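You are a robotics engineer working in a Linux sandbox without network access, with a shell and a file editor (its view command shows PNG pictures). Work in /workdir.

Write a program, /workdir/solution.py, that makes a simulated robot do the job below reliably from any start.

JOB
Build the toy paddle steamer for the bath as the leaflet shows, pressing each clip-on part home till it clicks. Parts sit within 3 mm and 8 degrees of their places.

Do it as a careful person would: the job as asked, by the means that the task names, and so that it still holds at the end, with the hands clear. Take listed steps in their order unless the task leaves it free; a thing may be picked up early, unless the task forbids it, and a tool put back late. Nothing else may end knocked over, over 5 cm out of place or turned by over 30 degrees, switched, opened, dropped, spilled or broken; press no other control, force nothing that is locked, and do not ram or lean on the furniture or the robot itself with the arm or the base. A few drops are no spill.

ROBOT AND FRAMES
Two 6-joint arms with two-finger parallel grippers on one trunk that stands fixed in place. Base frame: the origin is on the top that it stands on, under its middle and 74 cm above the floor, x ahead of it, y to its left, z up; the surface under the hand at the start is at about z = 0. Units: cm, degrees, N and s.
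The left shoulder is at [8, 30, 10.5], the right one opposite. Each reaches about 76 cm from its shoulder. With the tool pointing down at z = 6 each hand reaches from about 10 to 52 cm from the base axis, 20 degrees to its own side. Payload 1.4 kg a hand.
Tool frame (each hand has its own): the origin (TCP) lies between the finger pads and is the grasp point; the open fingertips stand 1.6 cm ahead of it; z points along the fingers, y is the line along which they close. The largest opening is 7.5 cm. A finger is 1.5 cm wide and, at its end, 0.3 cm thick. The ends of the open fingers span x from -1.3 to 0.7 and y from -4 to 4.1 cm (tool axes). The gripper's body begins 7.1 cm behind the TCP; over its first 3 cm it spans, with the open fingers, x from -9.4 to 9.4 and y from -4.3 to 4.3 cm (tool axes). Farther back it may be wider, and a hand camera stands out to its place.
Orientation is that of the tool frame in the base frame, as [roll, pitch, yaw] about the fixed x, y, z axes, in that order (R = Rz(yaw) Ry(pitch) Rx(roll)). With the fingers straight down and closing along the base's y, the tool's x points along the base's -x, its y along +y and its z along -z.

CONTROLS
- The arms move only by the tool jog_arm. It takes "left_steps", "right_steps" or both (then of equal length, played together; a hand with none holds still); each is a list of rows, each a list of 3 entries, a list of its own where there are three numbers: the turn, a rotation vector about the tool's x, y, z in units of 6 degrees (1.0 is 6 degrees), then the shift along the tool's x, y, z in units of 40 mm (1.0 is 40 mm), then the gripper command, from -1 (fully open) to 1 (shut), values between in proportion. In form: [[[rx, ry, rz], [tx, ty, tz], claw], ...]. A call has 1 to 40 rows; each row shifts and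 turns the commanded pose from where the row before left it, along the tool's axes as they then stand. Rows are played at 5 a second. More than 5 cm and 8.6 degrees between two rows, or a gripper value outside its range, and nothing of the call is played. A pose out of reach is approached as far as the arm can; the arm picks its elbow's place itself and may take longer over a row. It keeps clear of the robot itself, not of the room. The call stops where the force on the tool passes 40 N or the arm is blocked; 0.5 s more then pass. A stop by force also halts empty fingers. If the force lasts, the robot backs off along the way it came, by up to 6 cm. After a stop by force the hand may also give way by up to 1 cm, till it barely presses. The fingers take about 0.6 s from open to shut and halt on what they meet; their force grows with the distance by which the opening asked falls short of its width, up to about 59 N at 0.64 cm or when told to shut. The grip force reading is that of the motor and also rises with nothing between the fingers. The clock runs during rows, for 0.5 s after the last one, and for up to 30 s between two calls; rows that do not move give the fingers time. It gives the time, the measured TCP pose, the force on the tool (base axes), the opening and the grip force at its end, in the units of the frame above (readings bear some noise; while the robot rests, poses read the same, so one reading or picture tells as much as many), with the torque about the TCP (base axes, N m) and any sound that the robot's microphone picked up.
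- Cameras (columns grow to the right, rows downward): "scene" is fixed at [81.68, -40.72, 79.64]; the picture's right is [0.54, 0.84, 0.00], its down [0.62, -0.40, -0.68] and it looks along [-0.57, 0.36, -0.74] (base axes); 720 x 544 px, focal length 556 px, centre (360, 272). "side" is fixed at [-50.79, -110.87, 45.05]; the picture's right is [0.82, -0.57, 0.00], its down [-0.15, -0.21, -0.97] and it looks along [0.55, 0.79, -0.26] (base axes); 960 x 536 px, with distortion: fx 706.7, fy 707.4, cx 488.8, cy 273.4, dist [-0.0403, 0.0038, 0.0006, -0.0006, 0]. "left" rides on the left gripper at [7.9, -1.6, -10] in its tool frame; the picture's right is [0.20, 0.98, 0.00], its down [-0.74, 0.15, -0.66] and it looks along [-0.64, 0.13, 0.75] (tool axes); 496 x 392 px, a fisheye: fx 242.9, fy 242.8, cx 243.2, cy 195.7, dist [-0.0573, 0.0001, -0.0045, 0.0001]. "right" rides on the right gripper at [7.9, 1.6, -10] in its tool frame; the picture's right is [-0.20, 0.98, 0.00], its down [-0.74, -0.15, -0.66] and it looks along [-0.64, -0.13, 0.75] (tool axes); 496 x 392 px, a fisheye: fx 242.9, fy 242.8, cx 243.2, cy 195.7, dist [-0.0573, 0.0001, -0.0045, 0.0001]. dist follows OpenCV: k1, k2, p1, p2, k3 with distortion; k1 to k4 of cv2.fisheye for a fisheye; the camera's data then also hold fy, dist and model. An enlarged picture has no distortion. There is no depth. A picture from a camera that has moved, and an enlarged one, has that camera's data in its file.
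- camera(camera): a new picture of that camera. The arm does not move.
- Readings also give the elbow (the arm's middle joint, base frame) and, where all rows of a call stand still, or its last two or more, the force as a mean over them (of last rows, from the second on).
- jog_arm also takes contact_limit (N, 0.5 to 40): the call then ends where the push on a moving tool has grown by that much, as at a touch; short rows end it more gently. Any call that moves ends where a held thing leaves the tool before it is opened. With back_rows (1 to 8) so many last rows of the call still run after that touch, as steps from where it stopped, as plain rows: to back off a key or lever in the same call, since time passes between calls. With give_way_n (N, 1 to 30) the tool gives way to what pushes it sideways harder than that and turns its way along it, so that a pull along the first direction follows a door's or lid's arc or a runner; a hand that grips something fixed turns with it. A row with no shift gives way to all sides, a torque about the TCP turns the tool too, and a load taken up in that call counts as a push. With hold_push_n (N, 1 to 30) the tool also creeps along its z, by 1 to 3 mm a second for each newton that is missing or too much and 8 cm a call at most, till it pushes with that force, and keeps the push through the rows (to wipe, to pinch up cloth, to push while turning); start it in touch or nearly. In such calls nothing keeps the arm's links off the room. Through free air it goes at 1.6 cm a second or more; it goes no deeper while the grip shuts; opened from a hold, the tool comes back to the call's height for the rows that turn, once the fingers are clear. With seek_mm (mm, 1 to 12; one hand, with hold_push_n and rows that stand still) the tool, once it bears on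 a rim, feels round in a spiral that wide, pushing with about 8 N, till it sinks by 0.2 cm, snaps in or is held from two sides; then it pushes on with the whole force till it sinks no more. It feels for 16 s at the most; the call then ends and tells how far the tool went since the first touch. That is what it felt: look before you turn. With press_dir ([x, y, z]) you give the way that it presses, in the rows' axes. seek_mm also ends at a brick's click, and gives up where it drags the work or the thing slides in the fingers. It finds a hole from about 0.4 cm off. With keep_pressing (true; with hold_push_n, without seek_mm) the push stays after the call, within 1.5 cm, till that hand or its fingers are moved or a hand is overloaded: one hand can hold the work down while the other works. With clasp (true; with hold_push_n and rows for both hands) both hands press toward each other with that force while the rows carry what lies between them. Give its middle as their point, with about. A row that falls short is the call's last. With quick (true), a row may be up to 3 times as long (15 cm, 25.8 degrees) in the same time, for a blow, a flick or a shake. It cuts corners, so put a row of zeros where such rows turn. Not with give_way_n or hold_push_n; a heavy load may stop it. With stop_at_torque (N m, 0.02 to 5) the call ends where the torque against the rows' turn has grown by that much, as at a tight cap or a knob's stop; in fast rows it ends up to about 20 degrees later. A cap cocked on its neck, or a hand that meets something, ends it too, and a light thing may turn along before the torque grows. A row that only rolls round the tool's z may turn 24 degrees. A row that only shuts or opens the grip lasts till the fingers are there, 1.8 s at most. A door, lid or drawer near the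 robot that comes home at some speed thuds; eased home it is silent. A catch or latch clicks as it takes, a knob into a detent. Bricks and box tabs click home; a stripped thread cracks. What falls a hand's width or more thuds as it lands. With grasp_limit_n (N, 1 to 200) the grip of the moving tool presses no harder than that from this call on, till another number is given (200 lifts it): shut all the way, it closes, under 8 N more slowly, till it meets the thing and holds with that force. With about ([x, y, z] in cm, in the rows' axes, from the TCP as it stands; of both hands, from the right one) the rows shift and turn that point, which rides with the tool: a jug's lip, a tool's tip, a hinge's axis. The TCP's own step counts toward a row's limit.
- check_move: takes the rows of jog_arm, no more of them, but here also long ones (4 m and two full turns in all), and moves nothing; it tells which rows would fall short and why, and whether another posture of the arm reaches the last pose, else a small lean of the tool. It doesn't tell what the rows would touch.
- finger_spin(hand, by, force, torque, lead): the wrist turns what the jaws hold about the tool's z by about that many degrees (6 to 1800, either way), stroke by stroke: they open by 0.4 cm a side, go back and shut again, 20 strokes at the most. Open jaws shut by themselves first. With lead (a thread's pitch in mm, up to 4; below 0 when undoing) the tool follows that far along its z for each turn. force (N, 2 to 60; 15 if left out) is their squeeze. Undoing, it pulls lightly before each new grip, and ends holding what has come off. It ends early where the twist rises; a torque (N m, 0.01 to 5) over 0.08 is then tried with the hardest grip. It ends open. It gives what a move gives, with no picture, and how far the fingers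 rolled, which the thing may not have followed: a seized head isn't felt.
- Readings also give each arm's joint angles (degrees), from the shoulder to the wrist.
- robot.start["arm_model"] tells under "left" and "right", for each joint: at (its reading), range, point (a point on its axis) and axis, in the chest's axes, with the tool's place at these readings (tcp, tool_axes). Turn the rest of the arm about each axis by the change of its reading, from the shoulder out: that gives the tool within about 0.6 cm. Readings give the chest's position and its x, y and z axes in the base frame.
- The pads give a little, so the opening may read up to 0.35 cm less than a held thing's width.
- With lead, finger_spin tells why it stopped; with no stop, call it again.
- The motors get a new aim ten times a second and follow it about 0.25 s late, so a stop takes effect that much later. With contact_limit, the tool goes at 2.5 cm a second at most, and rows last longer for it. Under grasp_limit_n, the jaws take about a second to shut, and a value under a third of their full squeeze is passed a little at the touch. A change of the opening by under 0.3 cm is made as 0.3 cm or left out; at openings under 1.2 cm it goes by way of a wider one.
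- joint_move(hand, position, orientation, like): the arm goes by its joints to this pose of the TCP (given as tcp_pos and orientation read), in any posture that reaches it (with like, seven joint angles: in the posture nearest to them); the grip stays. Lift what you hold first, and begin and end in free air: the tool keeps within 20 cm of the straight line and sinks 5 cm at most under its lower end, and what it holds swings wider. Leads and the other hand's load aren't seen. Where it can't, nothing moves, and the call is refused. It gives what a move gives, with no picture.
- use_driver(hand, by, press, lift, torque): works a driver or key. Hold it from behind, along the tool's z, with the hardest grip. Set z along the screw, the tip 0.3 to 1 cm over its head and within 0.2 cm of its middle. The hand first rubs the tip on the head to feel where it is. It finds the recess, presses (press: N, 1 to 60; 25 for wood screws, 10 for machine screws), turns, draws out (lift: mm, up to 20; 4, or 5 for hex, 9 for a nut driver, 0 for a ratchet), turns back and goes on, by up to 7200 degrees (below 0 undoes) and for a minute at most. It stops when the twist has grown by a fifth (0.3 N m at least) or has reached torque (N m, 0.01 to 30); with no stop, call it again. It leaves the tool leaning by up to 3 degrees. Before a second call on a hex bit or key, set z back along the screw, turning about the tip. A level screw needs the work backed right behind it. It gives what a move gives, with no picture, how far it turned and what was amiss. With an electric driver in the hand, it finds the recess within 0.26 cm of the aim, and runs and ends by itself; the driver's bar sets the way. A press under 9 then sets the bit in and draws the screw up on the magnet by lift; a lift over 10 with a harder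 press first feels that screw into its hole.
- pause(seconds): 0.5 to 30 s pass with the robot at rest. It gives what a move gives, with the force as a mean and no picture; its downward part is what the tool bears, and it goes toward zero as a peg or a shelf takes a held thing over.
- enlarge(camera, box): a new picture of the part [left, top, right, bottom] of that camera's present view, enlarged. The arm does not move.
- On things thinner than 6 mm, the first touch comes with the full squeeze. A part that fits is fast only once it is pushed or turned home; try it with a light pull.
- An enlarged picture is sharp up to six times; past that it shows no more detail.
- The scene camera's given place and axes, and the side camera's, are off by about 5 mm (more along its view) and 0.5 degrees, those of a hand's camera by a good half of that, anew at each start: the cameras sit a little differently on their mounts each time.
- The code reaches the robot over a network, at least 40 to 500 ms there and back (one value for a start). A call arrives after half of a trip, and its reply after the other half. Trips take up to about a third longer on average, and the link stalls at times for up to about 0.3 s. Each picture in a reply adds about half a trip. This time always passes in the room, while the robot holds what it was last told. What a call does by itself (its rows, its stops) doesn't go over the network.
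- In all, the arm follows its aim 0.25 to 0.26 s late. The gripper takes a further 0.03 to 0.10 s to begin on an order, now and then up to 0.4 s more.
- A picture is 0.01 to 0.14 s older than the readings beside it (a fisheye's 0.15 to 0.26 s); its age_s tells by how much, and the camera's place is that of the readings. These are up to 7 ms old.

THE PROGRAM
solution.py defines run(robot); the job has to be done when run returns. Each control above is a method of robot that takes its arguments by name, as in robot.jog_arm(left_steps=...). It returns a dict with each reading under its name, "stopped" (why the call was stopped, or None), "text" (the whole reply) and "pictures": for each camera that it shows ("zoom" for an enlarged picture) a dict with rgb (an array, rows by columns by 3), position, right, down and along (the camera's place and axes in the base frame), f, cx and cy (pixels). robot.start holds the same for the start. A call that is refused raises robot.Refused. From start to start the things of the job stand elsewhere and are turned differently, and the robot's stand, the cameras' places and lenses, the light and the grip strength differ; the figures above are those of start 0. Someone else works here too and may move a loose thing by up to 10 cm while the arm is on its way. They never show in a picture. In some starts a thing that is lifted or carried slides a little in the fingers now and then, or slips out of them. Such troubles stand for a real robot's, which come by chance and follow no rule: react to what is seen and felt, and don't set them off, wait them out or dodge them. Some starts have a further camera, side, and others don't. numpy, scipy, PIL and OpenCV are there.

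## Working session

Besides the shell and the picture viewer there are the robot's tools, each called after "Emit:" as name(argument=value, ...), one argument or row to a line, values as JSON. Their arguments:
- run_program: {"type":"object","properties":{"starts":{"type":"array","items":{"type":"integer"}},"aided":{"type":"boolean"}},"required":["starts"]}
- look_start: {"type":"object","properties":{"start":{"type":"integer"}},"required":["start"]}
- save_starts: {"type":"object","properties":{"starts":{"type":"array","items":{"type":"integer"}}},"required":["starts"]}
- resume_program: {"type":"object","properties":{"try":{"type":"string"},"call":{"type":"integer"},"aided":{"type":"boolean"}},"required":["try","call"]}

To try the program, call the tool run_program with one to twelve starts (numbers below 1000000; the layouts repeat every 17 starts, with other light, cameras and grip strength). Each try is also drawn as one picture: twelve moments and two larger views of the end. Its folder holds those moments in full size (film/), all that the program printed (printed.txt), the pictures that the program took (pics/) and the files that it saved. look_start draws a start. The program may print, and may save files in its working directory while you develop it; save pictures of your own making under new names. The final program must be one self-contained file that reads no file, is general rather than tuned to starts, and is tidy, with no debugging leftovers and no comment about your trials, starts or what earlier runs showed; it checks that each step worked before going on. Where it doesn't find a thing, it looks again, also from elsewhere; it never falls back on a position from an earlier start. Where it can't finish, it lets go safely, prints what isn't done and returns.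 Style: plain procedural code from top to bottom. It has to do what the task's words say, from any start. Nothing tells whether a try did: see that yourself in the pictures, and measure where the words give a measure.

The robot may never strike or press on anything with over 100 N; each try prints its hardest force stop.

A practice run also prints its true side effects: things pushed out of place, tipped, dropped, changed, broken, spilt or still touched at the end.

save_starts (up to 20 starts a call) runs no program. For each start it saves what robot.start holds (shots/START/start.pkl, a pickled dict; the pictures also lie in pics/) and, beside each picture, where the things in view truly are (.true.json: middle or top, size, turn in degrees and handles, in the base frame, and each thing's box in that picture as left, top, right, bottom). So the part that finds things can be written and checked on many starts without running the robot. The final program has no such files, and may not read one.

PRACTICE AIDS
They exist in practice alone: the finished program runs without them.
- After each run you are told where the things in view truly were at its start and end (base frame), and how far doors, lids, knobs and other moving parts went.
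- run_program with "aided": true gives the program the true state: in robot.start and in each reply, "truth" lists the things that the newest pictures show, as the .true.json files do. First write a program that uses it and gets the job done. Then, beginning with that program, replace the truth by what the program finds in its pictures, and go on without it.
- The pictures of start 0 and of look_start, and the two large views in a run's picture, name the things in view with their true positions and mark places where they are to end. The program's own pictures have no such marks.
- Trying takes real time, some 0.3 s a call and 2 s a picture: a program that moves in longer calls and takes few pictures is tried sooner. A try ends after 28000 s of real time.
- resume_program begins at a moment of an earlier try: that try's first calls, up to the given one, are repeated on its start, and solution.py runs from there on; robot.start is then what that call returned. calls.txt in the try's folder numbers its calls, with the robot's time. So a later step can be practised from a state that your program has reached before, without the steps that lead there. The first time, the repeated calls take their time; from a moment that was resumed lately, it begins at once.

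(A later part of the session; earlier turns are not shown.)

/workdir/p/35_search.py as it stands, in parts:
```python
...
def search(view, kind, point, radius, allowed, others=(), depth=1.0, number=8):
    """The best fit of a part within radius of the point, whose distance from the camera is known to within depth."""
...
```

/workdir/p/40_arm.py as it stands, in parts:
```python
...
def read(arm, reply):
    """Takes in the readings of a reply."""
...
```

```bash
cd /workdir; cat p/20_shapes.py p/30_fit.py
```

```text
# ---------------------------------------------------------------- the shapes, each with its foot at z = 0

STERN = [(-12.8, 0), (-12.51, 2.19), (-11.3, 3.71), (-9.53, 4.3)]
BOW = [(13.09, 0), (11.5, 1.89), (9.0, 3.49), (6.11, 4.3)]


def both_sides(outline):
    return outline + [(x, -y) for x, y in outline if y]


def socket(x, a, b):
    ends, sides = box(a, a + 0.22, -b - 0.22, b + 0.22, 0.4, 1.12, "blue"), box(-a, a, b, b + 0.22, 0.4, 1.12, "blue")
    return [put(s, shift(x, 0, 0)) for s in twice(ends, sides)]


def hull_shape():
    top, aft, fore, beam, inner, slot, half = 3.96, STERN[-1][0], BOW[-1][0], 4.31, 3.9, -0.5, 0.36
    solids = [prism(both_sides(end), 0, top, "blue") for end in (STERN, BOW)]
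    solids += [box(aft, fore, -inner, inner, 0, 0.4, "blue")]
    solids += mirrored(box(slot - half, slot + half, inner, beam, 0, 2.75, "blue"), *[
        slab([(end, 0), (slot + s * half, 0), (slot + s * half, top - 0.35), (slot + s * 0.55, top), (end, top)],
             inner, beam, "blue") for end, s in ((aft, -1), (fore, 1))])
    solids += [pin(x, 0, 0.29, top, top + 1.59, "blue") for x in (-10.9, 9.5)]
    return solids + socket(-6.9, 1.755, 1.555) + socket(3.5, 1.45, 1.45)


def deck_shape():
    top = 0.4
    solids = [prism(both_sides(STERN + BOW), 0, top, "tan")]
    for x in (-4.4, 3.4):
        solids += mirrored(box(x - 0.79, x + 0.79, 4.2, 6.59, 0.04, top, "tan"),
                           pin(x, 5.5, 0.245, top, top + 0.69, "tan", 0.06))
    block = [(0.4 + i * (4.18 - u), j * (1.965 - v)) for i in (1, -1) for j in (1, -1)
             for u, v in ((0, 0.3), (0.03, 0.17), (0.1, 0.08), (0.18, 0.03), (0.3, 0))]
    solids += [prism(block, top, 1.56, "tan"),
               put(lathe([(1.17, top), (1.17, 0.9), (1.0, 0.9), (1.0, top)], "tan"), shift(6.98, 0, 0))]
    return solids + [put(spot(r, "none"), shift(x, 0, top)) for x, r in ((-10.9, 0.34), (-6.9, 0.43), (9.5, 0.34))]


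def motor_shape():
    return [box(-1.6, 1.6, -1.4, 1.4, 0, 3.2, "green", 0.13), pin(0, 0, 0.25, 3.2, 5.4, "steel", 0.12)]


def ballast_shape():
    return [box(-1.29, 1.29, -1.29, 1.29, 0, 2.385, "steel")]


def shaft_shape():
    """The paddle shaft lies along y, with its axis at z = 0."""
    r, half, axle, inside, outside = 0.85, 3.74, 0.3, 4.8, 6.19
    tube = lathe([(axle, -inside), (axle, -half), (r - 0.08, -half), (r, 0.08 - half), (r, half - 0.08),
                  (r - 0.08, half), (axle, half), (axle, inside)], "white")
    disc = lathe([(0, inside), (0.4, inside), (0.4, 5.29), (1.9, 5.29), (1.9, 5.7), (0.4, 5.7), (0.4, outside),
                  (0, outside)], "red", 24)
    blades = [put(box(-2.59, 2.59, inside, outside, -0.1, 0.1, "red"), pose(ry(a))) for a in range(0, 180, 30)]
    return [put(tube, pose(rx(-90)))] + mirrored(put(disc, pose(rx(-90))), *blades)


def mast_shape():
    return [lathe([(0, 1.5), (0.3, 1.5), (0.3, 0), (0.745, 0), (0.745, 1.99), (0.595, 2.45), (0.595, 5.5), (0.345, 5.5),
                   (0.345, 9.11), (0.265, 9.19), (0, 9.19)], "white")]


def lantern_shape():
    return [lathe([(0, 1.4), (0.32, 1.4), (0.32, 0), (0.685, 0), (0.685, 2.08), (0.785, 2.08), (0.785, 3.2),
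                   (0.89, 3.2), (0.18, 3.9), (0, 3.9)], ["black"] * 4 + ["cream"] * 2 + ["black"] * 3)]


def barrel_shape():
    half = [(0, 0), (0.76, 0), (0.83, 0.31), (0.85, 0.6), (0.85, 0.79)]
    return [lathe(half + [(r, 2.585 - z) for r, z in half[::-1]],
                  ["brown"] * 3 + ["black", "brown", "black"] + ["brown"] * 3)]


def knob_shape():
    neck, top, corner = 1.38, 2.8, 0.42
    blade = [(i * (1.4 - corner + corner * np.cos(a)), z + j * corner * (np.sin(a) - 1))
             for i in (1, -1) for z, j in ((neck, -1), (top, 1)) for a in np.radians(np.arange(0, 91, 18))]
    return [lathe([(0, 1.2), (0.36, 1.2), (0.36, 0), (0.6, 0), (0.6, neck), (0, neck)], "yellow"),
            slab(blade, -0.275, 0.275, "yellow")]


def cabin_shape():
    a, b, top = 4.65, 2.45, 2.98
    return ([box(-a, a, -b, b, 0, top, "white"), box(2.26, 3.94, -1.23, 1.23, top, top + 0.7, "white"),
             put(oblong(2 * a - 0.8, 2 * b - 0.8, "none"), pose(rx(180)))]
            + [pin(x, 0, 0.6, top, 4.0, "white", 0.1) for x in (-3.3, -0.3)]
            + twice(*[put(spot(0.43, "glass"), pose(rx(90), (1.7 * k, -b - 0.03, 1.99))) for k in range(-2, 3)]))


def guard_shape():
    arch = [(2.78, 0), (3.0, 0.17), (2.26, 1.16), (1.21, 1.81), (0, 2.04)]
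    eye = lathe([(0.29, 0), (0.75, 0), (0.75, 0.78), (0.29, 0.78), (0.29, 0)], "yellow")
    return [slab(arch + [(-x, z) for x, z in arch[:-1]], -1.15, 1.15, "yellow"),
            put(oblong(5.3, 1.9, "none"), pose(rx(180))),
            lathe([(0.9, 1.6), (0.9, 2.08), (0, 2.08)], "yellow"), pin(0, 0, 0.44, 2.08, 2.98, "yellow")
            ] + twice(put(eye, shift(3.9, 0, 0)), box(2.5, 3.4, -0.45, 0.45, 0, 0.57, "yellow"))


def wheelhouse_shape():
    a, b, top = 1.29, 1.69, 2.38
    return ([box(-a, a, -b, b, 0, top, "teal"), pin(0, 0, 0.395, top, 2.99, "teal"),
             put(oblong(1.8, 2.6, "none"), pose(rx(180)))]
            + twice(put(oblong(1.6, 0.81, "glass"), pose(rx(90), (0, -b - 0.01, 1.59))),
                    put(oblong(2.4, 0.81, "glass"), pose(rz(90) @ rx(90), (a + 0.01, 0, 1.59)))))


def funnel_shape():
    return [lathe([(0.7, 0), (1.0, 0), (1.0, 3.6), (1.045, 3.6), (1.045, 4.6), (0.635, 4.6), (0.635, 3.6),
                   (0.635, 0.07), (0.7, 0)], ["red"] * 2 + ["black"] * 4 + ["red"] * 2)]


def ring_shape():
    return [lathe([(0.675, 0), (1.117, 0), (1.297, 0.196), (1.297, 0.589), (1.117, 0.785), (0.675, 0.785),
                   (0.52, 0.63), (0.52, 0.155), (0.675, 0)], "orange")]


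def roof_shape():
    return [lathe([(0, 0.7), (0.45, 0.7), (0.45, 0), (1.79, 0), (1.79, 0.79), (1.07, 1.18), (0.45, 1.43), (0, 1.5)],
                  "red", 32)]


def basket_shape():
    return [lathe([(0.41, 0), (1.045, 0), (1.045, 0.49), (1.14, 0.49), (1.14, 1.495), (0.84, 1.495), (0.84, 0.49),
                   (0.41, 0.49), (0.41, 0)], "black")]


def flag_shape():
    r = 0.695
    return [lathe([(0, 1.2), (0.4, 1.2), (0.4, 0.08), (0.46, 0), (r, 0), (r, 1.12), (r, 1.18), (r, 1.9), (0.565, 2.0),
                   (0, 2.0)], ["purple"] * 5 + ["none"] + ["purple"] * 3),
            slab([(-0.6, 0.5), (-0.6, 1.9), (-2.99, 1.18)], -0.04, 0.04, "purple")]


MAST_PEG = (33, -10, 0)


def board_shape():
    """The board with its cradle, rails and pegs, in the boat's frame."""
    solids = [box(-39.44, 38.45, -20.97, 8.93, -0.9, 0, "wood"), put(oblong(76.42, 28.43, "mat"), shift(-0.5, -6.02, 0))]
    solids += mirrored(*[box(x - 0.78, x + 0.78, 4.39, 5.2, 0, 1.36, "wood") for x in (-8.0, 4.7)])
    solids += [box(x - 0.4, x + 0.4, -1.19, 1.19, 0, 1.36, "wood") for x in (-13.28, 13.58)]
    solids += [box(x - 0.28, x + 0.28, -5.6, 7.55, 0, 0.38, "wood") for x in (-22.8, -19.2)]
    solids += [box(x - 0.4, x + 0.4, -16.35, -11.4, 0, 0.8, "wood") for x in (-8.3, 6.7)]
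    pegs = ((-29, -17, 0.4, 0.48), (-35, -17, 0.4, 0.48), (-22, -16, 0.3, 0.48), (-27, -9.5, 0.3, 0.78),
            (-35, -9.5, 0.25, 0.78), (-35, -2, 0.2, 0.78), (25, -3, 0.5, 0.78), (19.5, -3, 0.5, 0.78),
            (*MAST_PEG[:2], 0.25, 0.78))
    return solids + [pin(x, y, r, 0, high, "wood") for x, y, r, high in pegs]


# A finger in the tool's frame, with its pad at y = 0: z, then its back and front in x and its inside and outside in y.
FINGER = np.array([(1.33, -0.7, 0.61, 0, 0.24), (-1.6, -3.03, 0.76, 0.05, 0.655), (-5.9, -6.9, 1.0, 0.32, 2.3),
                   (-6.6, -9.4, 1.0, 0.37, 2.3)])


def finger_shape():
    rings = [[(x, y, z) for x in (back, front) for y in (inner, outer)] for z, back, front, inner, outer in FINGER]
    return [convex(a + b, "hand") for a, b in zip(rings, rings[1:])]


# ---------------------------------------------------------------- fitting shapes to pictures

OPPONENT = np.array([[0.577, 0.577, 0.577], [1.06, -1.06, 0], [0.61, 0.61, -1.22]], np.float32)


def make_view(picture, camera=None):
    """A pinhole picture, ready for fitting, with its camera's pose."""
    if camera is None:
        camera = given_camera(picture)
    rgb = cv2.GaussianBlur(picture["rgb"].astype(np.float32), (0, 0), 0.7)
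    return dict(T=camera, f=picture["f"], c=np.array([picture["cx"], picture["cy"]]) - 0.5, image=rgb @ OPPONENT.T,
                size=np.array(rgb.shape[1::-1]))


def given_camera(picture):
    u, _, vt = np.linalg.svd(np.array([picture["right"], picture["down"], picture["along"]]).T)
    return pose(u @ vt, picture["position"])


def pixels(view, X):
    """Where points in the camera's frame fall in the picture."""
    return view["f"] * X[..., :2] / np.maximum(X[..., 2:], 0.3) + view["c"]


def project(view, points):
    return pixels(view, apply(inv(view["T"]), points))


def rays(view, uv):
    uv = np.asarray(uv, float)
    return np.concatenate([(uv - view["c"]) / view["f"], np.ones(uv.shape[:-1] + (1,))], -1)


def in_picture(view, uv, margin=2):
    return ((uv > margin) & (uv < view["size"] - 1 - margin)).all(-1)


def cast(view, bodies, uv):
    """The depth, colour and normal of what the bodies (mesh, pose) show at the pixels uv."""
    n = len(uv)
    depth, colour, normal = np.full(n, 1e3), np.full(n, -1), np.zeros((n, 3))
    to_camera, ray = inv(view["T"]), rays(view, uv)
    for shape, T in bodies if n else ():
        M = to_camera @ T
        centre = apply(M, shape["middle"])
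        near = np.flatnonzero(norm(np.cross(unit(ray), centre)) < shape["radius"])
        if not len(near) or centre[2] < -shape["radius"]:
            continue
        X, N = apply(M, shape["V"]), shape["N"] @ M[:3, :3].T
        offset = (N * X[shape["F"][:, 0]]).sum(1)
        faces = np.flatnonzero((offset < 0) & (X[shape["F"], 2].max(1) > 0.3))
        corners = X[shape["F"][faces]]
        flat = pixels(view, corners)
        cut = corners[:, :, 2].min(1, keepdims=True) < 0.3
        low = np.where(cut, -1e6, flat.min(1)).astype(np.float32)
        high = np.where(cut, 1e6, flat.max(1)).astype(np.float32)
        u, v = uv[near].astype(np.float32).T[:, :, None]
        i, j = np.nonzero((u >= low[:, 0]) & (u <= high[:, 0]) & (v >= low[:, 1]) & (v <= high[:, 1]))
        i = near[i]
        hit = (np.einsum("nkc,nc->nk", np.cross(corners, corners[:, [1, 2, 0]])[j], ray[i]) <= 0).all(1)
        i, j = i[hit], faces[j[hit]]
        z = offset[j] / np.minimum((N[j] * ray[i]).sum(1), -1e-12)
        np.minimum.at(depth, i, z)
        first = z <= depth[i]
        colour[i[first]], normal[i[first]] = shape["C"][j[first]], N[j[first]]
    return depth, colour, normal


def edge_points(view, bodies, others, count):
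    """About count points on the visible edges of the bodies, which the others may hide."""
    to_camera, ends, names = inv(view["T"]), [], []
    for k, (shape, T) in enumerate(bodies):
        M = to_camera @ T
        facing = (shape["N"] * (shape["V"][shape["F"][:, 0]] - inv(M)[:3, 3])).sum(1) < 0
        a, b = facing[shape["EF"]].T
        chosen = np.flatnonzero((a != b) | (a & shape["sharp"]))
        ends.append(apply(M, shape["V"][shape["E"][chosen]]))
        names.append(np.c_[np.full(len(chosen), k), chosen])
    ends, names = np.vstack(ends), np.vstack(names)
    length = norm(ends[:, 1] - ends[:, 0])
    step = view["f"] * length / np.maximum(ends[:, :, 2].mean(1), 5.0)
    total = np.r_[0, np.cumsum(step)]
    at = np.arange(1.0, total[-1], 2.0)
    e = np.searchsorted(total, at) - 1
    t = (at - total[e]) / step[e]
    X = ends[e, 0] + t[:, None] * (ends[e, 1] - ends[e, 0])
    seen = np.flatnonzero(in_picture(view, pixels(view, X)) & (X[:, 2] > 2))
    seen = seen[np.unique(np.linspace(0, len(seen) - 1, min(len(seen), int(1.5 * count))).astype(int))]
    e, t, X = e[seen], t[seen], X[seen]
    uv = pixels(view, X)
    along = pixels(view, X + 0.01 * unit(ends[e, 1] - ends[e, 0])) - uv
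    across = unit(along)[:, ::-1] * [1, -1]
    sides = cast(view, list(bodies) + list(others), np.vstack([uv - 0.04 * across, uv + 0.04 * across]))
    depth, colour, normal = (s.reshape((2, len(uv)) + s.shape[1:]) for s in sides)
    outline = (np.abs(depth[0] - depth[1]) > 0.1) | (colour[0] != colour[1])
    keep = ((np.abs(depth.min(0) - X[:, 2]) < 0.04) & (outline | ((normal[0] * normal[1]).sum(1) < 0.94))
            & (norm(along) * X[:, 2] > 0.002 * view["f"]))
    return dict(X=apply(view["T"], X[keep]), uv=uv[keep], across=across[keep], colour=colour.T[keep],
                behind=(depth > X[:, 2] + 0.1).T[keep], border=(colour[0] != colour[1])[keep], name=names[e[keep]],
                t=t[keep])


def sample(image, uv):
    uv = uv.astype(np.float32)
    return cv2.remap(image, uv[..., 0], uv[..., 1], cv2.INTER_LINEAR, borderMode=cv2.BORDER_REPLICATE)


def edge_peaks(view, points, reach):
    """The steps in colour on a line across each edge point: their offsets in pixels and their strengths, 0 to 1."""
    offsets = np.arange(-reach - 2, reach + 3)
    line = points["uv"][:, None] + offsets[:, None] * points["across"][:, None]
    along = 1.5 * points["across"][:, None, ::-1] * [1, -1]
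    profile = sum(sample(view["image"], line + k * along) for k in (-1, 0, 1)) / 3
    slope = norm(profile[:, 2:] - profile[:, :-2]) / 2
    a, b, c = slope[:, :-2], slope[:, 1:-1], slope[:, 2:]
    contrast = b / (0.012 * profile[:, 2:-2, 0] + 1.5)
    strength = np.where((b > a) & (b >= c) & in_picture(view, line[:, 2:-2]), contrast ** 2 / (contrast ** 2 + 4), 0)
    strength *= 0.25 + 0.75 * b / (b.max(1, keepdims=True) + 1e-6)
    where = offsets[2:-2] + 0.5 * (a - c) / np.minimum(a - 2 * b + c, -1e-6)
    best = np.argsort(-strength, 1)[:, :4]
    return np.take_along_axis(where, best, 1), np.take_along_axis(strength, best, 1)


def sensitivity(view, points, pivot):
    """How far each edge point moves across its edge, in pixels, for a turn about the pivot and a shift."""
    X, n = apply(inv(view["T"]), points["X"]), points["across"]
    g = (view["f"] / X[:, 2:] * np.c_[n, -(n * X[:, :2]).sum(1) / X[:, 2]]) @ view["T"][:3, :3].T
    return np.c_[np.cross(points["X"] - pivot, g), g]


def spread(turn, move):
    """The information matrix of a pose known to within these degrees and cm."""
    return np.diag(np.r_[np.radians(np.broadcast_to(turn, 3)), np.broadcast_to(move, 3)] ** -2.0)


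def match(J, where, strength, d, sigma):
    """Soft pairing of model edges with steps in the picture: the weight and the aim of each edge point."""
    w = strength * np.exp(-0.5 * ((where - (J @ d)[:, None]) / sigma[:, None]) ** 2)
    total = w.sum(1)
    return total / (total + 0.12), (w * where).sum(1) / (total + 1e-12)


def fit(views, pieces, T, prior, reach, others=(), pivot=None, mean=None, count=300, rounds=3):
    """Fits a body of pieces (mesh, pose in the body) to the views, from T on, searching reach cm round its edges.

    The prior is the information matrix of the pose mean (else T), taken about the body's point pivot.
    """
    pivot = apply(pieces[0][1], pieces[0][0]["middle"]) if pivot is None else pivot
    mean = T if mean is None else mean
    result = dict(T=T, support=0.0, points=0, data=0 * prior, each=[0.0] * len(views))
    for k in range(rounds):
        centre, rows = apply(T, pivot), []
        for i, view in enumerate(views):
            points = edge_points(view, [(shape, T @ M) for shape, M in pieces], others, count)
            if len(points["uv"]) >= 8:
                scale = view["f"] / np.median(apply(inv(view["T"]), points["X"])[:, 2])
                px = int(np.clip(reach * scale / 2.5 ** k, 3, 40))
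                rows.append((sensitivity(view, points, centre), *edge_peaks(view, points, px),
                             np.full(len(points["uv"]), px), np.full(len(points["uv"]), i), points["border"]))
        if not rows:
            break
        J, where, strength, px, index, border = (np.concatenate(column) for column in zip(*rows))
        off, d = difference(T, mean, pivot), np.zeros(6)
        for share in (0.6, 0.45, 0.33, 0.25, 0.18, 0.13, 0.1):
            sigma = np.maximum(share * px, 0.8)
            w, aim = match(J, where, strength, d, sigma)
            JW = J.T * (w / sigma ** 2)
            information = JW @ J + prior
            d = np.linalg.solve(information, JW @ aim - prior @ off)
        T = nudge(T, d, centre)
        w = match(J, where, strength, d, np.full(len(J), 0.8))[0]
        worth = np.where(border, 1.0, 0.4)
        result = dict(T=T, support=w @ worth / worth.sum(), points=len(w), data=JW @ J,
                      each=[(w * worth)[index == i].sum() / (worth[index == i].sum() + 1e-9)
                            for i in range(len(views))])
    return result


def slide(view, bodies, others, reach, count=150):
    """The shift across the line of sight, of reach cm at most, that lays the bodies' edges best on the picture's."""
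    points = edge_points(view, bodies, others, count)
    if len(points["uv"]) < 8:
        return np.zeros(3)
    scale = view["f"] / np.median(apply(inv(view["T"]), points["X"])[:, 2])
    k = min(1.0, 12 / (reach * scale))
    gx, gy = edge_field(cv2.resize(view["image"], None, fx=k, fy=k, interpolation=cv2.INTER_AREA))
    grid = np.stack(np.meshgrid(*[np.arange(-12, 13) * reach * scale * k / 12] * 2), -1).reshape(-1, 2)
    uv = ((points["uv"] + 0.5) * k - 0.5)[:, None] + grid
    double = (points["across"] @ [1, 1j]) ** 2
    score = np.maximum(sample(gx, uv) * double.real[:, None] + sample(gy, uv) * double.imag[:, None], 0).mean(0)
    best = np.argmax(score * (1 - 0.15 * (norm(grid) / (reach * scale * k)) ** 2))
    return view["T"][:3, :2] @ grid[best] / (k * scale)


def edge_field(image):
    """The picture's edges as vectors at twice their normals' angle, up to 1 long."""
    dx, dy = cv2.Sobel(image, -1, 1, 0, scale=0.125), cv2.Sobel(image, -1, 0, 1, scale=0.125)
    xx, yy, xy = (dx * dx).sum(2), (dy * dy).sum(2), (dx * dy).sum(2)
    scale = xx + yy + (0.025 * image[:, :, 0] + 2.5) ** 2
    return (xx - yy) / scale, 2 * xy / scale
```

```bash
cd /workdir; cat lg.sh; cat pics.py | head -30; ls runs/025_start9 runs/025_start9/film; grep -n "STEP\|RESULT" runs/025_start9/log.txt
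```

```text
#!/bin/bash
# lg.sh RUN from to [extra -v pattern]
f=$(ls -d runs/*$1* | tail -1)/log.txt
awk -v a=${2:-0} -v b=${3:-99999} '$1+0>=a && $1+0<=b' $f | grep -v "  pic \|rested\|candidate\|travel.*short 0\|travel.*short [1-9]${4:+\|$4}" | sed -E 's/ c[0-9]+ / /; s/\[ +/[/g; s/  +/ /g' | cut -c1-${W:-170}
# pics.py RUN n1 n2 ... [-c cols] [-s size]: sheet of debug pictures -> v/s.jpg
import sys,glob,cv2,numpy as np
a=sys.argv[1:];cols=4;size=400
if '-c' in a: i=a.index('-c');cols=int(a[i+1]);del a[i:i+2]
if '-s' in a: i=a.index('-s');size=int(a[i+1]);del a[i:i+2]
ims=[];run=None
for x in a:
    if '_' in x: run=glob.glob('/workdir/runs/*'+x)[-1];continue
    for n in (range(int(x.split('-')[0]),int(x.split('-')[1])+1) if '-' in x else [int(x)]):
        for f in glob.glob(run+'/d/%03d_*.jpg'%n):
            im=cv2.resize(cv2.imread(f),(size,size),interpolation=cv2.INTER_AREA);t=f.split('/')[-1][:-4]
            cv2.putText(im,t,(3,14),0,.45,(0,0,0),3);cv2.putText(im,t,(3,14),0,.45,(0,255,255),1);ims.append(im)
while len(ims)%cols and len(ims)>cols: ims.append(0*ims[0])
cv2.imwrite('/workdir/v/s.jpg',np.vstack([np.hstack(ims[i:i+cols]) for i in range(0,len(ims),cols)]),[1,88])
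runs/025_start9:
calls.txt
d
film
film.png
k
log.txt
pics
printed.txt
solution.py
w00.pkl
w01.pkl
w02.pkl
w03.pkl
w04.pkl
w05.pkl
w06.pkl
w07.pkl
w08.pkl
w09.pkl
w10.pkl
w11.pkl
w12.pkl
w13.pkl
w14.pkl
w15.pkl
w16.pkl
w17.pkl
w18.pkl
w19.pkl

runs/025_start9/film:
00_0s.png
01_96s.png
02_206s.png
03_504s.png
04_877s.png
05_1205s.png
06_1835s.png
07_2392s.png
08_2953s.png
09_3645s.png
10_4253s.png
11_5079s.png
219: 119.9 #87 c20 STEP 0 motor
289: 180.3 #130 c24 RESULT motor True clicks 0
291: 180.3 #130 c24 STEP 1 ballast
366: 243.2 #175 c26 RESULT ballast True clicks 0
368: 243.2 #175 c26 STEP 2 shaft
429: 297.2 #213 c29 RESULT shaft True clicks 0
431: 297.2 #213 c29 STEP 3 deck
494: 363.9 #254 c32 RESULT deck True clicks 0
523: 390.5 #273 c33 PRESS RESULT deck False
525: 390.5 #273 c33 STEP 4 mast
582: 437.8 #309 c36 RESULT mast True clicks 0
613: 464.1 #329 c37 PRESS RESULT mast False
615: 464.1 #329 c37 STEP 5 lantern
708: 572.8 #392 c48 RESULT lantern True clicks 0
739: 603.4 #412 c49 PRESS RESULT lantern False
741: 603.4 #412 c49 STEP 6 barrel
1034: 952.6 #576 c72 RESULT barrel True clicks 0
1068: 983.0 #598 c74 PRESS RESULT barrel False
1070: 983.0 #598 c74 STEP 7 knob
1189:1121.4 #659 c123 RESULT knob False clicks 0
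1191:1121.4 #659 c123 STEP 8 cabin
1479:1375.3 #851 c141 RESULT cabin True clicks 0
1510:1402.3 #871 c143 PRESS RESULT cabin False
1512:1402.3 #871 c143 STEP 9 guard
1712:1613.7 #998 c166 RESULT guard True clicks 0
1742:1644.5 #1018 c167 PRESS RESULT guard False
1744:1644.5 #1018 c167 STEP 10 guard
1894:1794.7 #1114 c178 RESULT guard True clicks 0
1925:1821.9 #1134 c180 PRESS RESULT guard False
1927:1821.9 #1134 c180 STEP 11 wheelhouse
2419:2349.5 #1388 c212 RESULT wheelhouse False clicks 0
2421:2349.5 #1388 c212 STEP 12 funnel
3217:3037.6 #1758 c310 RESULT funnel False clicks 0
3219:3037.6 #1758 c310 STEP 13 funnel
3430:3214.1 #1862 c326 RESULT funnel False clicks 0
3432:3214.1 #1862 c326 STEP 14 ring
3752:3490.9 #2000 c358 RESULT ring False clicks 0
3754:3490.9 #2000 c358 STEP 15 ring
4221:3846.4 #2206 c401 RESULT ring False clicks 0
4223:3846.4 #2206 c401 STEP 16 roof
4225:3846.4 #2206 c401 STEP 17 basket
5053:4486.7 #2563 c461 RESULT basket False clicks 0
5055:4486.7 #2563 c461 STEP 18 flag
5864:5070.4 #2901 c537 RESULT flag False clicks 0
```

```bash
cd /workdir; ./lg.sh 025_start9 1755 1900 'down\|press [0-9]' | cut -c1-200; python pics.py 025_start9 384-395 -c 4 -s 380
```

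```text
1756.6 #1085 closed gap 2.24 width 2.30 56.10 [2.2 3.8 5.1]
1757.8 #1087 refit guard support 0.83 n 446 [-0.09 0.15 -0.04] [0.03 0.04 0.04]
1757.8 #1087 grip off plan [-0.13 0.1 0.05] [-0.02 -0.03 -0.01]
1757.8 #1087 suited turn 0.00 gap 0.30 free 14.1
1760.6 #1089 locate right reach 0.22 support 0.68 n 309 [-0.25 0.02 -0.17] [-0.15 0.03 0.02] chi 10.7
1760.6 #1089 settled deck 0.79 n 291 [-0.05 0.06 -0.09] [-0.02 0.01 0. ]
1760.6 #1090 refit guard support 0.82 n 445 [-0.12 0.17 -0.13] [0.03 -0. 0.01]
1760.6 #1090 suited turn 0.01 gap 0.30 free 14.1
1764.6 #1092 locate right reach 0.12 support 0.72 n 244 [0.12 0.04 -0.11] [0.14 0.03 0. ] chi 18.9
1764.6 #1092 settled deck 0.67 n 262 [-0.22 -0.41 0.12] [-0.02 0.01 -0.01]
1764.6 #1092 align [-0.11 0.94 -0.35] [-0.6 -0.01 0.54] [1.8 1.6 1.2] [-0.35 0.27 -0.26 -0.58 -0.21 -0.65]
1767.9 #1094 locate right reach 0.10 support 0.70 n 245 [0.04 -0.03 -0.06] [0.01 0.05 -0.01] chi 3.9
1767.9 #1094 settled deck 0.71 n 248 [-0.09 -0.49 0.17] [-0.03 0.02 -0. ]
1767.9 #1094 align [-0.58 0.15 -0.27] [-0.24 -0.24 0.25] [3. 2.7 6.1] [-0.41 0.53 -0.37 -0.91 -0.03 -0.85]
1771.3 #1096 locate right reach 0.08 support 0.70 n 236 [0.04 0.03 -0.02] [0.01 0. -0.06] chi 9.1
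1771.3 #1096 settled deck 0.69 n 254 [-0.3 -0.32 0.01] [-0.01 0.01 -0.02]
1771.3 #1096 align [-0.19 -0.13 0.01] [-0.1 -0.13 0.23] [1.1 2. 6.9] [-0.44 0.55 -0.17 -1.29 0.12 -0.97]
1774.5 #1098 locate right reach 0.08 support 0.69 n 237 [-0.04 0.01 0.01] [0.02 -0.03 0. ] chi 2.3
1774.5 #1098 settled deck 0.70 n 233 [-0.32 -0.3 0.04] [-0.03 0. 0. ]
1774.5 #1098 align [0.45 -0.26 -0.05] [0.17 0.2 -0.23] [-0.1 1.5 1.9] [-0.42 0.48 -0.3 -0.83 0.02 -0.96]
1777.7 #1100 locate right reach 0.09 support 0.71 n 239 [0.04 0.01 -0.03] [0.01 0.01 -0.06] chi 5.7
1777.7 #1100 settled deck 0.73 n 257 [-0.34 -0.47 0.07] [-0.01 0.01 -0.04]
1777.7 #1100 align [-0.26 0.31 0.04] [-0.12 -0.06 0.28] [0.3 1.5 9.1] [-0.47 0.47 -0.05 -1.23 0.08 -0.97]
1780.9 #1102 locate right reach 0.10 support 0.70 n 242 [-0.01 -0.06 -0. ] [0.03 0.01 0.04] chi 4.7
1780.9 #1102 settled deck 0.67 n 262 [-0.26 -0.26 0.14] [-0.03 0.01 -0.01]
1780.9 #1102 align [0.16 -0.35 -0.04] [0.08 0.12 -0.3 ] [0.6 1.1 1.6] [-0.48 0.46 -0.3 -0.79 0.04 -0.96]
1784.3 #1105 settled deck 0.77 n 249 [-0.06 -0.83 0.06] [-0.01 0.01 0.04]
1784.3 #1105 touch [-0.03 0.93 -0.07] [0.03 -0.01 0.2 ] entry 0.69 aim [0. 0. 0.] [3.4 2.7 6.8]
1788.9 #1109 settled deck 0.77 n 244 [-0.19 -0.54 0.01] [-0.02 0.01 0.03]
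1788.9 #1109 pressed [0.15 1.45 -0.05] [0.04 -0.02 0.13]
1794.7 #1113 locate right reach 0.16 support 0.73 n 266 [0.15 -0.17 0.02] [0.09 0.11 -0.02] chi 11.8
1794.7 #1114 refit guard support 0.80 n 459 [0.2 -0.03 -0.08] [0.03 0.01 0.16]
1794.7 #1114 IS ON? guard 0.80 free 0.80 colour 0.89 [0.18 -0.01 -0.07] [0.03 0.01 0.16]
1794.7 #1114 RESULT guard True clicks 0
1794.7 #1114 press plan guard right 0.54 tool z [0.11 0.08 -0.99] [35.47 26.25 -12.62 66.8 1.06 8.54]
1799.2 #1116 locate right reach 0.21 support 0.75 n 434 [0.08 0.15 0.02] [-0.07 0.06 0.04] chi 3.4
1799.2 #1116 settled guard 0.77 n 218 [0.1 -0.04 -0.24] [0.04 0.07 0.05]
1802.4 #1118 locate right reach 0.14 support 0.64 n 271 [0.05 0.11 -0.22] [-0.05 0.04 0.02] chi 9.9
1802.4 #1118 settled guard 0.81 n 594 [-0.02 -0.17 -0.07] [-0.01 0. 0.16]
1802.4 #1118 align [-0.47 0.04 0.46]
1806.0 #1120 locate right reach 0.09 support 0.63 n 278 [0.03 0.05 -0.07] [0.02 -0.02 0. ] chi 2.5
1806.0 #1120 settled guard 0.80 n 624 [-0.01 -0.15 -0. ] [-0.01 -0.01 0.15]
1806.0 #1120 align [-0.05 0.01 0.69]
1812.8 #1126 ODD jog_arm 1126 ['heard: snap'] ['heard'] None
1817.7 #1130 settled guard 0.30 n 464 [0.13 0.48 2.09] [-0.01 0.05 0.03]
1817.7 #1130 pressed [-1.94 -0.05 -1.25]
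1821.9 #1133 locate right reach 0.18 support 0.41 n 276 [-0.06 -0.1 0.19] [-0.01 -0. 0.15] chi 12.1
1821.9 #1134 refit guard support 0.84 n 502 [-0.22 -10.39 -0.27] [-0.29 0.1 -0.31]
1821.9 #1134 IS ON? guard 0.83 free 0.84 colour 0.92 [-0.27 -10.24 -0.29] [-0.02 0.09 -0.28]
1821.9 #1134 PRESS RESULT guard False
1821.9 #1134 saved w11.pkl call 1134
1821.9 #1134 STEP 11 wheelhouse
1821.9 #1134 plan wheelhouse take 0.80 (best 0.79) put 1.21 total 2.01 (seat best 1.17) h 1 g 2 165 0 end 0 1 [41.76 -11. 8.24] 1.00
1828.3 #1136 locate right reach 0.23 support 0.87 n 687 [-0.2 0.09 0.21] [0. -0.06 0.03] chi 5.0
1828.3 #1137 refit wheelhouse support 0.84 n 624 [-0.26 -0.06 -0.2 ] [-0.05 0.08 0.09]
1828.3 #1137 off [-0.84 0.35 1.47] gap 0.56 spare 2.2 True
1832.0 #1139 refit wheelhouse support 0.81 n 628 [0.1 -0. -0.19] [0.05 -0.18 -0.03]
1832.0 #1139 off [-0.78 0.43 -0.26] gap 0.53 spare 2.2 True
1835.3 #1141 refit wheelhouse support 0.81 n 750 [-0.05 0.08 -0.15] [-0.01 0.05 -0. ]
1835.3 #1141 off [0.03 -0.21 0.16] gap 0.52 spare 2.2 True
1842.2 #1146 at grasp [0.02 -0.09 0.08] [-0.3 -0.3 2.5]
1845.0 #1148 closed gap 2.52 width 2.58 55.10 [-4.1 1.7 2.2]
1846.1 #1150 refit wheelhouse support 0.80 n 499 [0.48 0.77 -0.79] [-0.02 -0.03 0.09]
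1846.1 #1150 grip off plan [0.16 1.21 0.78] [0.06 -0.03 -0.03]
1846.1 #1150 suited turn 0.03 gap 0.30 free 23.4
1851.0 #1152 locate right reach 0.22 support 0.59 n 373 [-0.1 -0.11 0.17] [-0.36 -0.08 0.07] chi 38.1
1851.0 #1152 settled cabin 0.57 n 308 [0.01 -1.02 -0.21] [-0.24 0.15 0.08]
1851.0 #1153 refit wheelhouse support 0.82 n 501 [-0.04 -0.56 -0.59] [0.02 -0.02 -0.01]
1851.0 #1153 suited turn 0.02 gap 0.30 free 22.9
1855.0 #1155 locate right reach 0.12 support 0.44 n 285 [0.04 0.08 -0.11] [0.09 -0.02 0.04] chi 11.2
1855.0 #1155 settled cabin 0.33 n 682 [-0.46 -0.3 0.73] [-0.02 0.04 0.11]
1855.0 #1155 align [-0.4 1.1 -0.31] [-0.62 0.07 0.21] [5.5 2.2 1.6] [-0.4 -0.1 -0.2 -0.96 0.03 -0.74]
1858.4 #1157 locate right reach 0.14 support 0.47 n 293 [0.01 -0.13 0.01] [0.01 0.03 0.06] chi 3.7
1858.4 #1157 settled cabin 0.36 n 762 [0.28 -0.1 -0.33] [-0.03 0.04 0.06]
1858.4 #1157 align [0.39 -0.49 -0.35] [-0.07 -0.13 0.38] [2.4 1.4 8. ] [-0.29 0.42 -0.46 -0.86 -0.03 -0.86]
1861.8 #1159 locate right reach 0.14 support 0.48 n 285 [-0.13 -0. -0.03] [-0.01 0.04 -0.01] chi 2.9
1861.8 #1159 settled cabin 0.34 n 753 [0.29 1.2 0.73] [-0.1 0.07 0. ]
1861.8 #1159 align [0.2 -0.09 -0.01] [-0.09 -0.08 0.33] [1.7 0.7 11.3] [-0.21 0.66 -0.36 -1.1 -0.13 -0.82]
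1865.4 #1161 locate right reach 0.15 support 0.47 n 289 [-0.12 -0.24 0.01] [-0.03 -0.01 0.04] chi 6.2
1865.4 #1161 settled cabin 0.35 n 734 [-0.4 0.69 0.05] [-0.15 0.04 0.09]
1865.4 #1161 align [0.09 -0.29 0.07] [-0.02 0.02 0.05] [0. 1.8 10.2] [-0.24 0.86 -0.61 -0.87 -0.11 -0.8 ]
1867.4 #1163 settled cabin 0.36 n 721 [-0.18 1.11 0.15] [-0.15 0.05 0.07]
1867.4 #1163 touch [0.88 0.26 0.27] [0.03 -0. 1.02] entry 0.70 aim [0. 0. 0.] [1.1 2.4 14.5]
1867.4 #1163 MISS wheelhouse 1 bias [-0.2 0.03 0.19]
1869.4 #1165 refit wheelhouse support 0.80 n 499 [0.04 0.13 -0.39] [-0.01 -0.02 0.01]
1869.4 #1165 suited turn 0.02 gap 0.30 free 23.0
1872.8 #1167 locate right reach 0.16 support 0.45 n 298 [0.01 -0.01 0.05] [-0. 0. -0.01] chi 0.3
1872.8 #1167 settled cabin 0.32 n 731 [-0.09 0.94 0.34] [-0.11 0.02 0.05]
1872.8 #1167 align [-0.16 0.13 0.19] [-0.01 0.01 -0.13] [2.6 3.2 9.3] [-0.28 0.76 -0.61 -0.86 -0.08 -0.71]
1875.0 #1169 settled cabin 0.33 n 722 [-0.83 0.94 0.25] [-0.12 0.05 0.06]
1875.0 #1169 touch [0.08 0.46 0.12] [-0.21 0.05 1.05] entry 0.70 aim [-0.23 0.03 0.19] [2. 2.2 12.1]
1875.0 #1170 ODD jog_arm 1170 ['the right tool went since the first touch: [0.0, 0.07, -0.02]'] ['the right tool went since the first touch'] None
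1892.9 #1170 SEEK [0.01 0.05 -0.03] [-4.6 -2.7 7.3] tool z [0.26 -0.02 -0.97]
1892.9 #1171 settled cabin 0.35 n 721 [-0.63 0.96 0.01] [-0.13 0.06 0.05]
1892.9 #1171 sought [-0.06 1.07 0.79] [-0.21 0.08 0.99] [-4.6 -2.7 7.3]
1892.9 #1171 MISS wheelhouse 2 bias [-0.26 0.05 0.25]
1894.9 #1173 refit wheelhouse support 0.81 n 499 [0.11 0.12 -0.2 ] [0. -0.02 0. ]
1894.9 #1173 suited turn 0.02 gap 0.30 free 23.1
1898.2 #1175 locate right reach 0.17 support 0.47 n 300 [-0.01 -0.18 0.08] [-0.04 0.04 0.03] chi 3.9
1898.2 #1175 settled cabin 0.33 n 754 [-0.71 1.11 0.34] [-0.12 0.03 0.04]
1898.2 #1175 align [0.37 -0.48 -0.64] [0.42 0.13 -0.11] [2.9 1.6 9.8] [-0.19 0.49 -0.41 -0.48 -0.07 -1.03]
```

View /workdir/v/s.jpg

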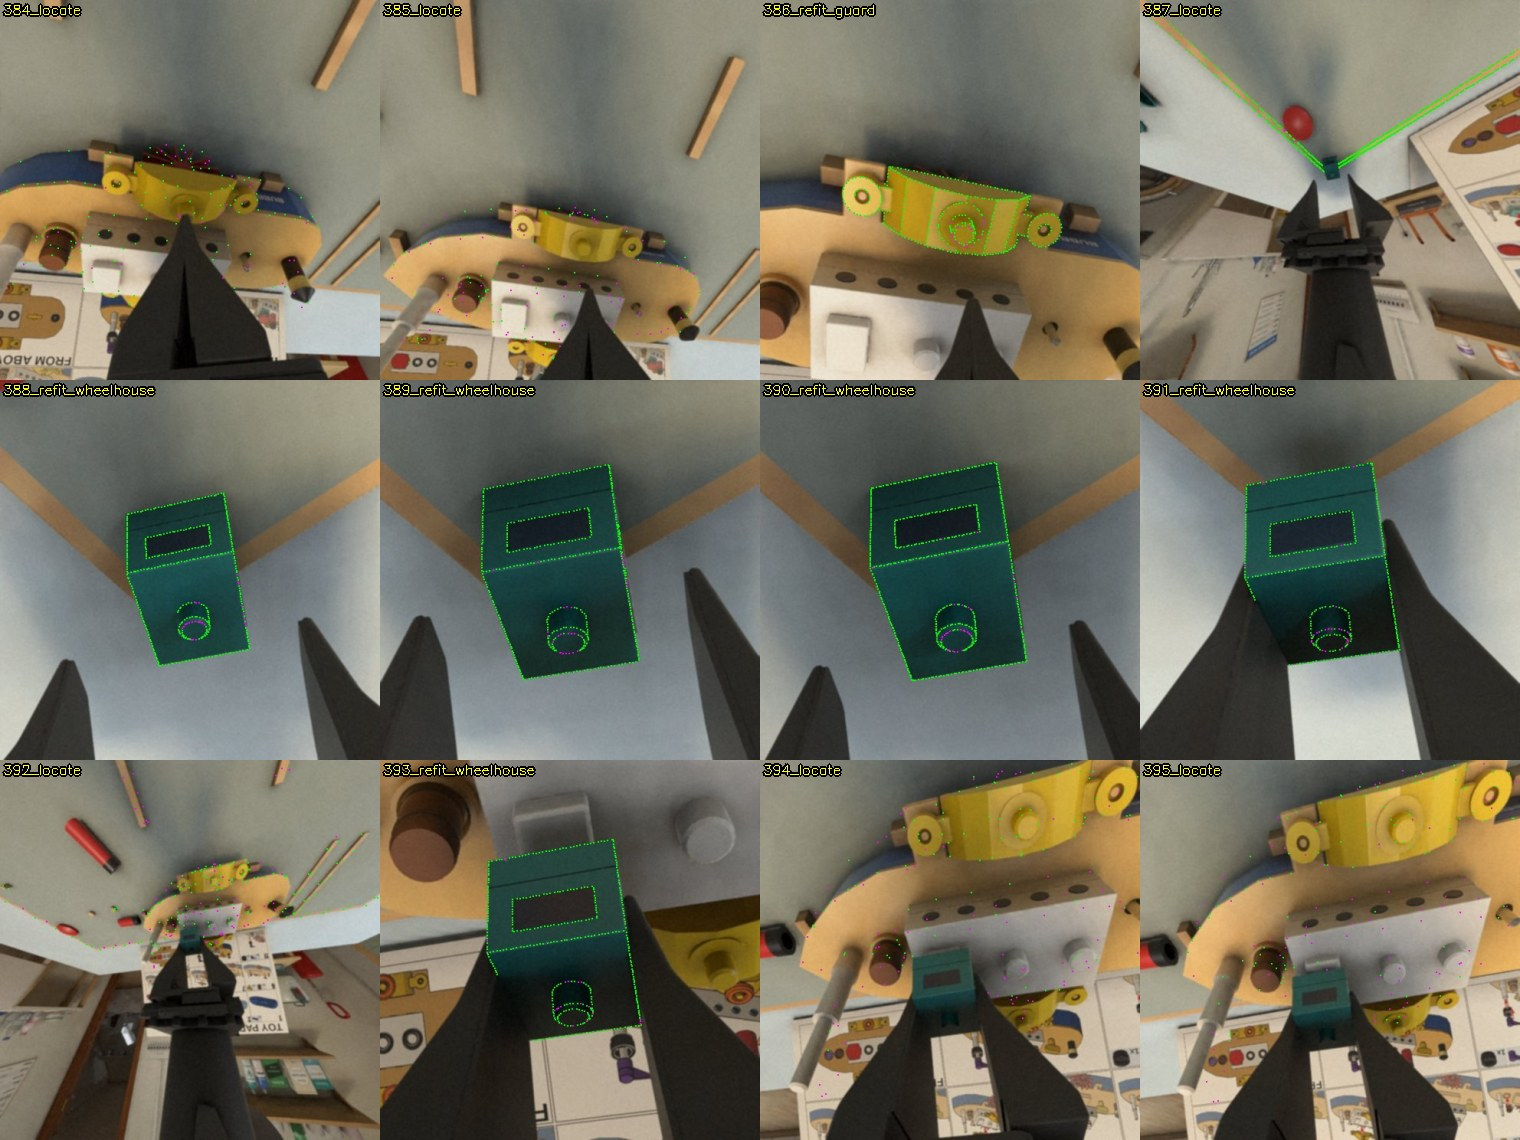

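```bash
cd /workdir; cat > /tmp/a.py <<'E'
import re,os,glob
for s in (1,4,7,9,10):
    d='runs/025_start%d/'%s
    L=open(d+'log.txt').read().splitlines()
    step=None;out=[]
    for i,l in enumerate(L):
        m=re.search(r'STEP (\d+) (\w+)',l)
        if m: step=m.group(2); tip=False
        if 'press plan' in l: tip=True
        if 'heard' in l:
            nxt=next((x for x in L[i+1:i+3] if re.search(r'press \d|down|closed',x)),'')
            w=re.search(r'heard: ([^\']*)',l).group(1)
            f=re.findall(r'\[([^\]]*)\]',nxt)
            out.append('%s:%s%s %s F=%s'%(step,w,'(tip)' if tip else '',' '.join(nxt.split()[3:5]),f[-1].split()[-1] if f else '?'))
    print(s,'; '.join(out))
    t0=os.path.getmtime(d+'w00.pkl')
    print('   ',[(int(os.path.getmtime(f)-t0),)+tuple(next(l for l in L if 'saved '+f[-7:] in l).split()[:3]) for f in sorted(glob.glob(d+'w*.pkl'))[::3]])
E
python /tmp/a.py
```

```text
1 mast:snap press 14 F=9.; lantern:snap press 14 F=16.; knob:snap(tip) press 14 F=14.9; cabin:snap(tip) press 20 F=19.5; guard:snap  F=?; guard:snap press 14 F=10.7
    [(0, '126.6', '#86', 'c20'), (793, '570.7', '#352', 'c45'), (1344, '888.4', '#574', 'c71'), (2106, '1334.4', '#867', 'c101'), (4793, '2723.8', '#1646', 'c220'), (6356, '3807.4', '#2226', 'c400'), (7340, '4555.1', '#2728', 'c498')]
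4 mast:snap(tip) press 20 F=20.5; lantern:snap press 10 F=14.6; knob:snap(tip) press 20 F=16.; cabin:snap(tip) press 20 F=17.5; guard:snap press 14 F=8.3; guard:snap press 10 F=15.3; wheelhouse:thud  F=?; wheelhouse:thud  F=?; wheelhouse:thud  F=?; wheelhouse:thud  F=?; funnel:thud  F=?; funnel:thud  F=?; ring:pop, pop  F=?; ring:thud, thud, thud  F=?
    [(0, '106.3', '#90', 'c21'), (437, '393.6', '#291', 'c49'), (903, '645.9', '#490', 'c63'), (1842, '1186.4', '#882', 'c113'), (5044, '2537.8', '#1644', 'c214'), (8280, '4206.9', '#2519', 'c382'), (8922, '4811.0', '#2903', 'c431')]
7 lantern:snap press 10 F=11.6; knob:snap(tip) press 20 F=21.1; cabin:snap(tip) press 20 F=18.3; guard:snap press 14 F=12.2; guard:snap press 14 F=14.6; funnel:thud  F=?
    [(0, '115.0', '#123', 'c30'), (346, '367.9', '#283', 'c63'), (2079, '1666.2', '#1370', 'c245'), (3033, '2181.2', '#1795', 'c282'), (6289, '3728.5', '#2779', 'c404'), (8709, '5071.4', '#3529', 'c559'), (8970, '5353.4', '#3664', 'c588')]
9 mast:snap(tip) press 20 F=19.; lantern:snap(tip) press 20 F=19.7; cabin:snap(tip) press 20 F=17.6; guard:snap  F=?; guard:snap(tip) press 20 F=17.7; wheelhouse:pop down 1.45 F=0.4; wheelhouse:pop  F=?; ring:thud  F=?
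    [(0, '119.9', '#87', 'c20'), (297, '297.2', '#213', 'c29'), (803, '603.4', '#412', 'c49'), (2452, '1402.3', '#871', 'c143'), (4432, '2349.5', '#1388', 'c212'), (6588, '3490.9', '#2000', 'c358'), (8166, '4486.7', '#2563', 'c461')]
10 mast:snap(tip) press 20 F=20.6; lantern:snap press 14 F=17.; knob:snap(tip) press 20 F=15.; cabin:snap(tip) press 14 F=17.4; guard:snap(tip) press 20 F=19.7; guard:snap(tip) press 20 F=16.7; wheelhouse:snap(tip) press 20 F=20.; funnel:snap press 14 F=16.2; roof:snap(tip) press 20 F=14.4; basket:thud  F=?
    [(0, '116.8', '#83', 'c19'), (480, '435.7', '#283', 'c56'), (1046, '800.1', '#526', 'c79'), (1541, '1126.9', '#727', 'c103'), (2095, '1484.3', '#948', 'c129'), (2489, '1716.3', '#1094', 'c144'), (3136, '2156.0', '#1353', 'c195')]
```

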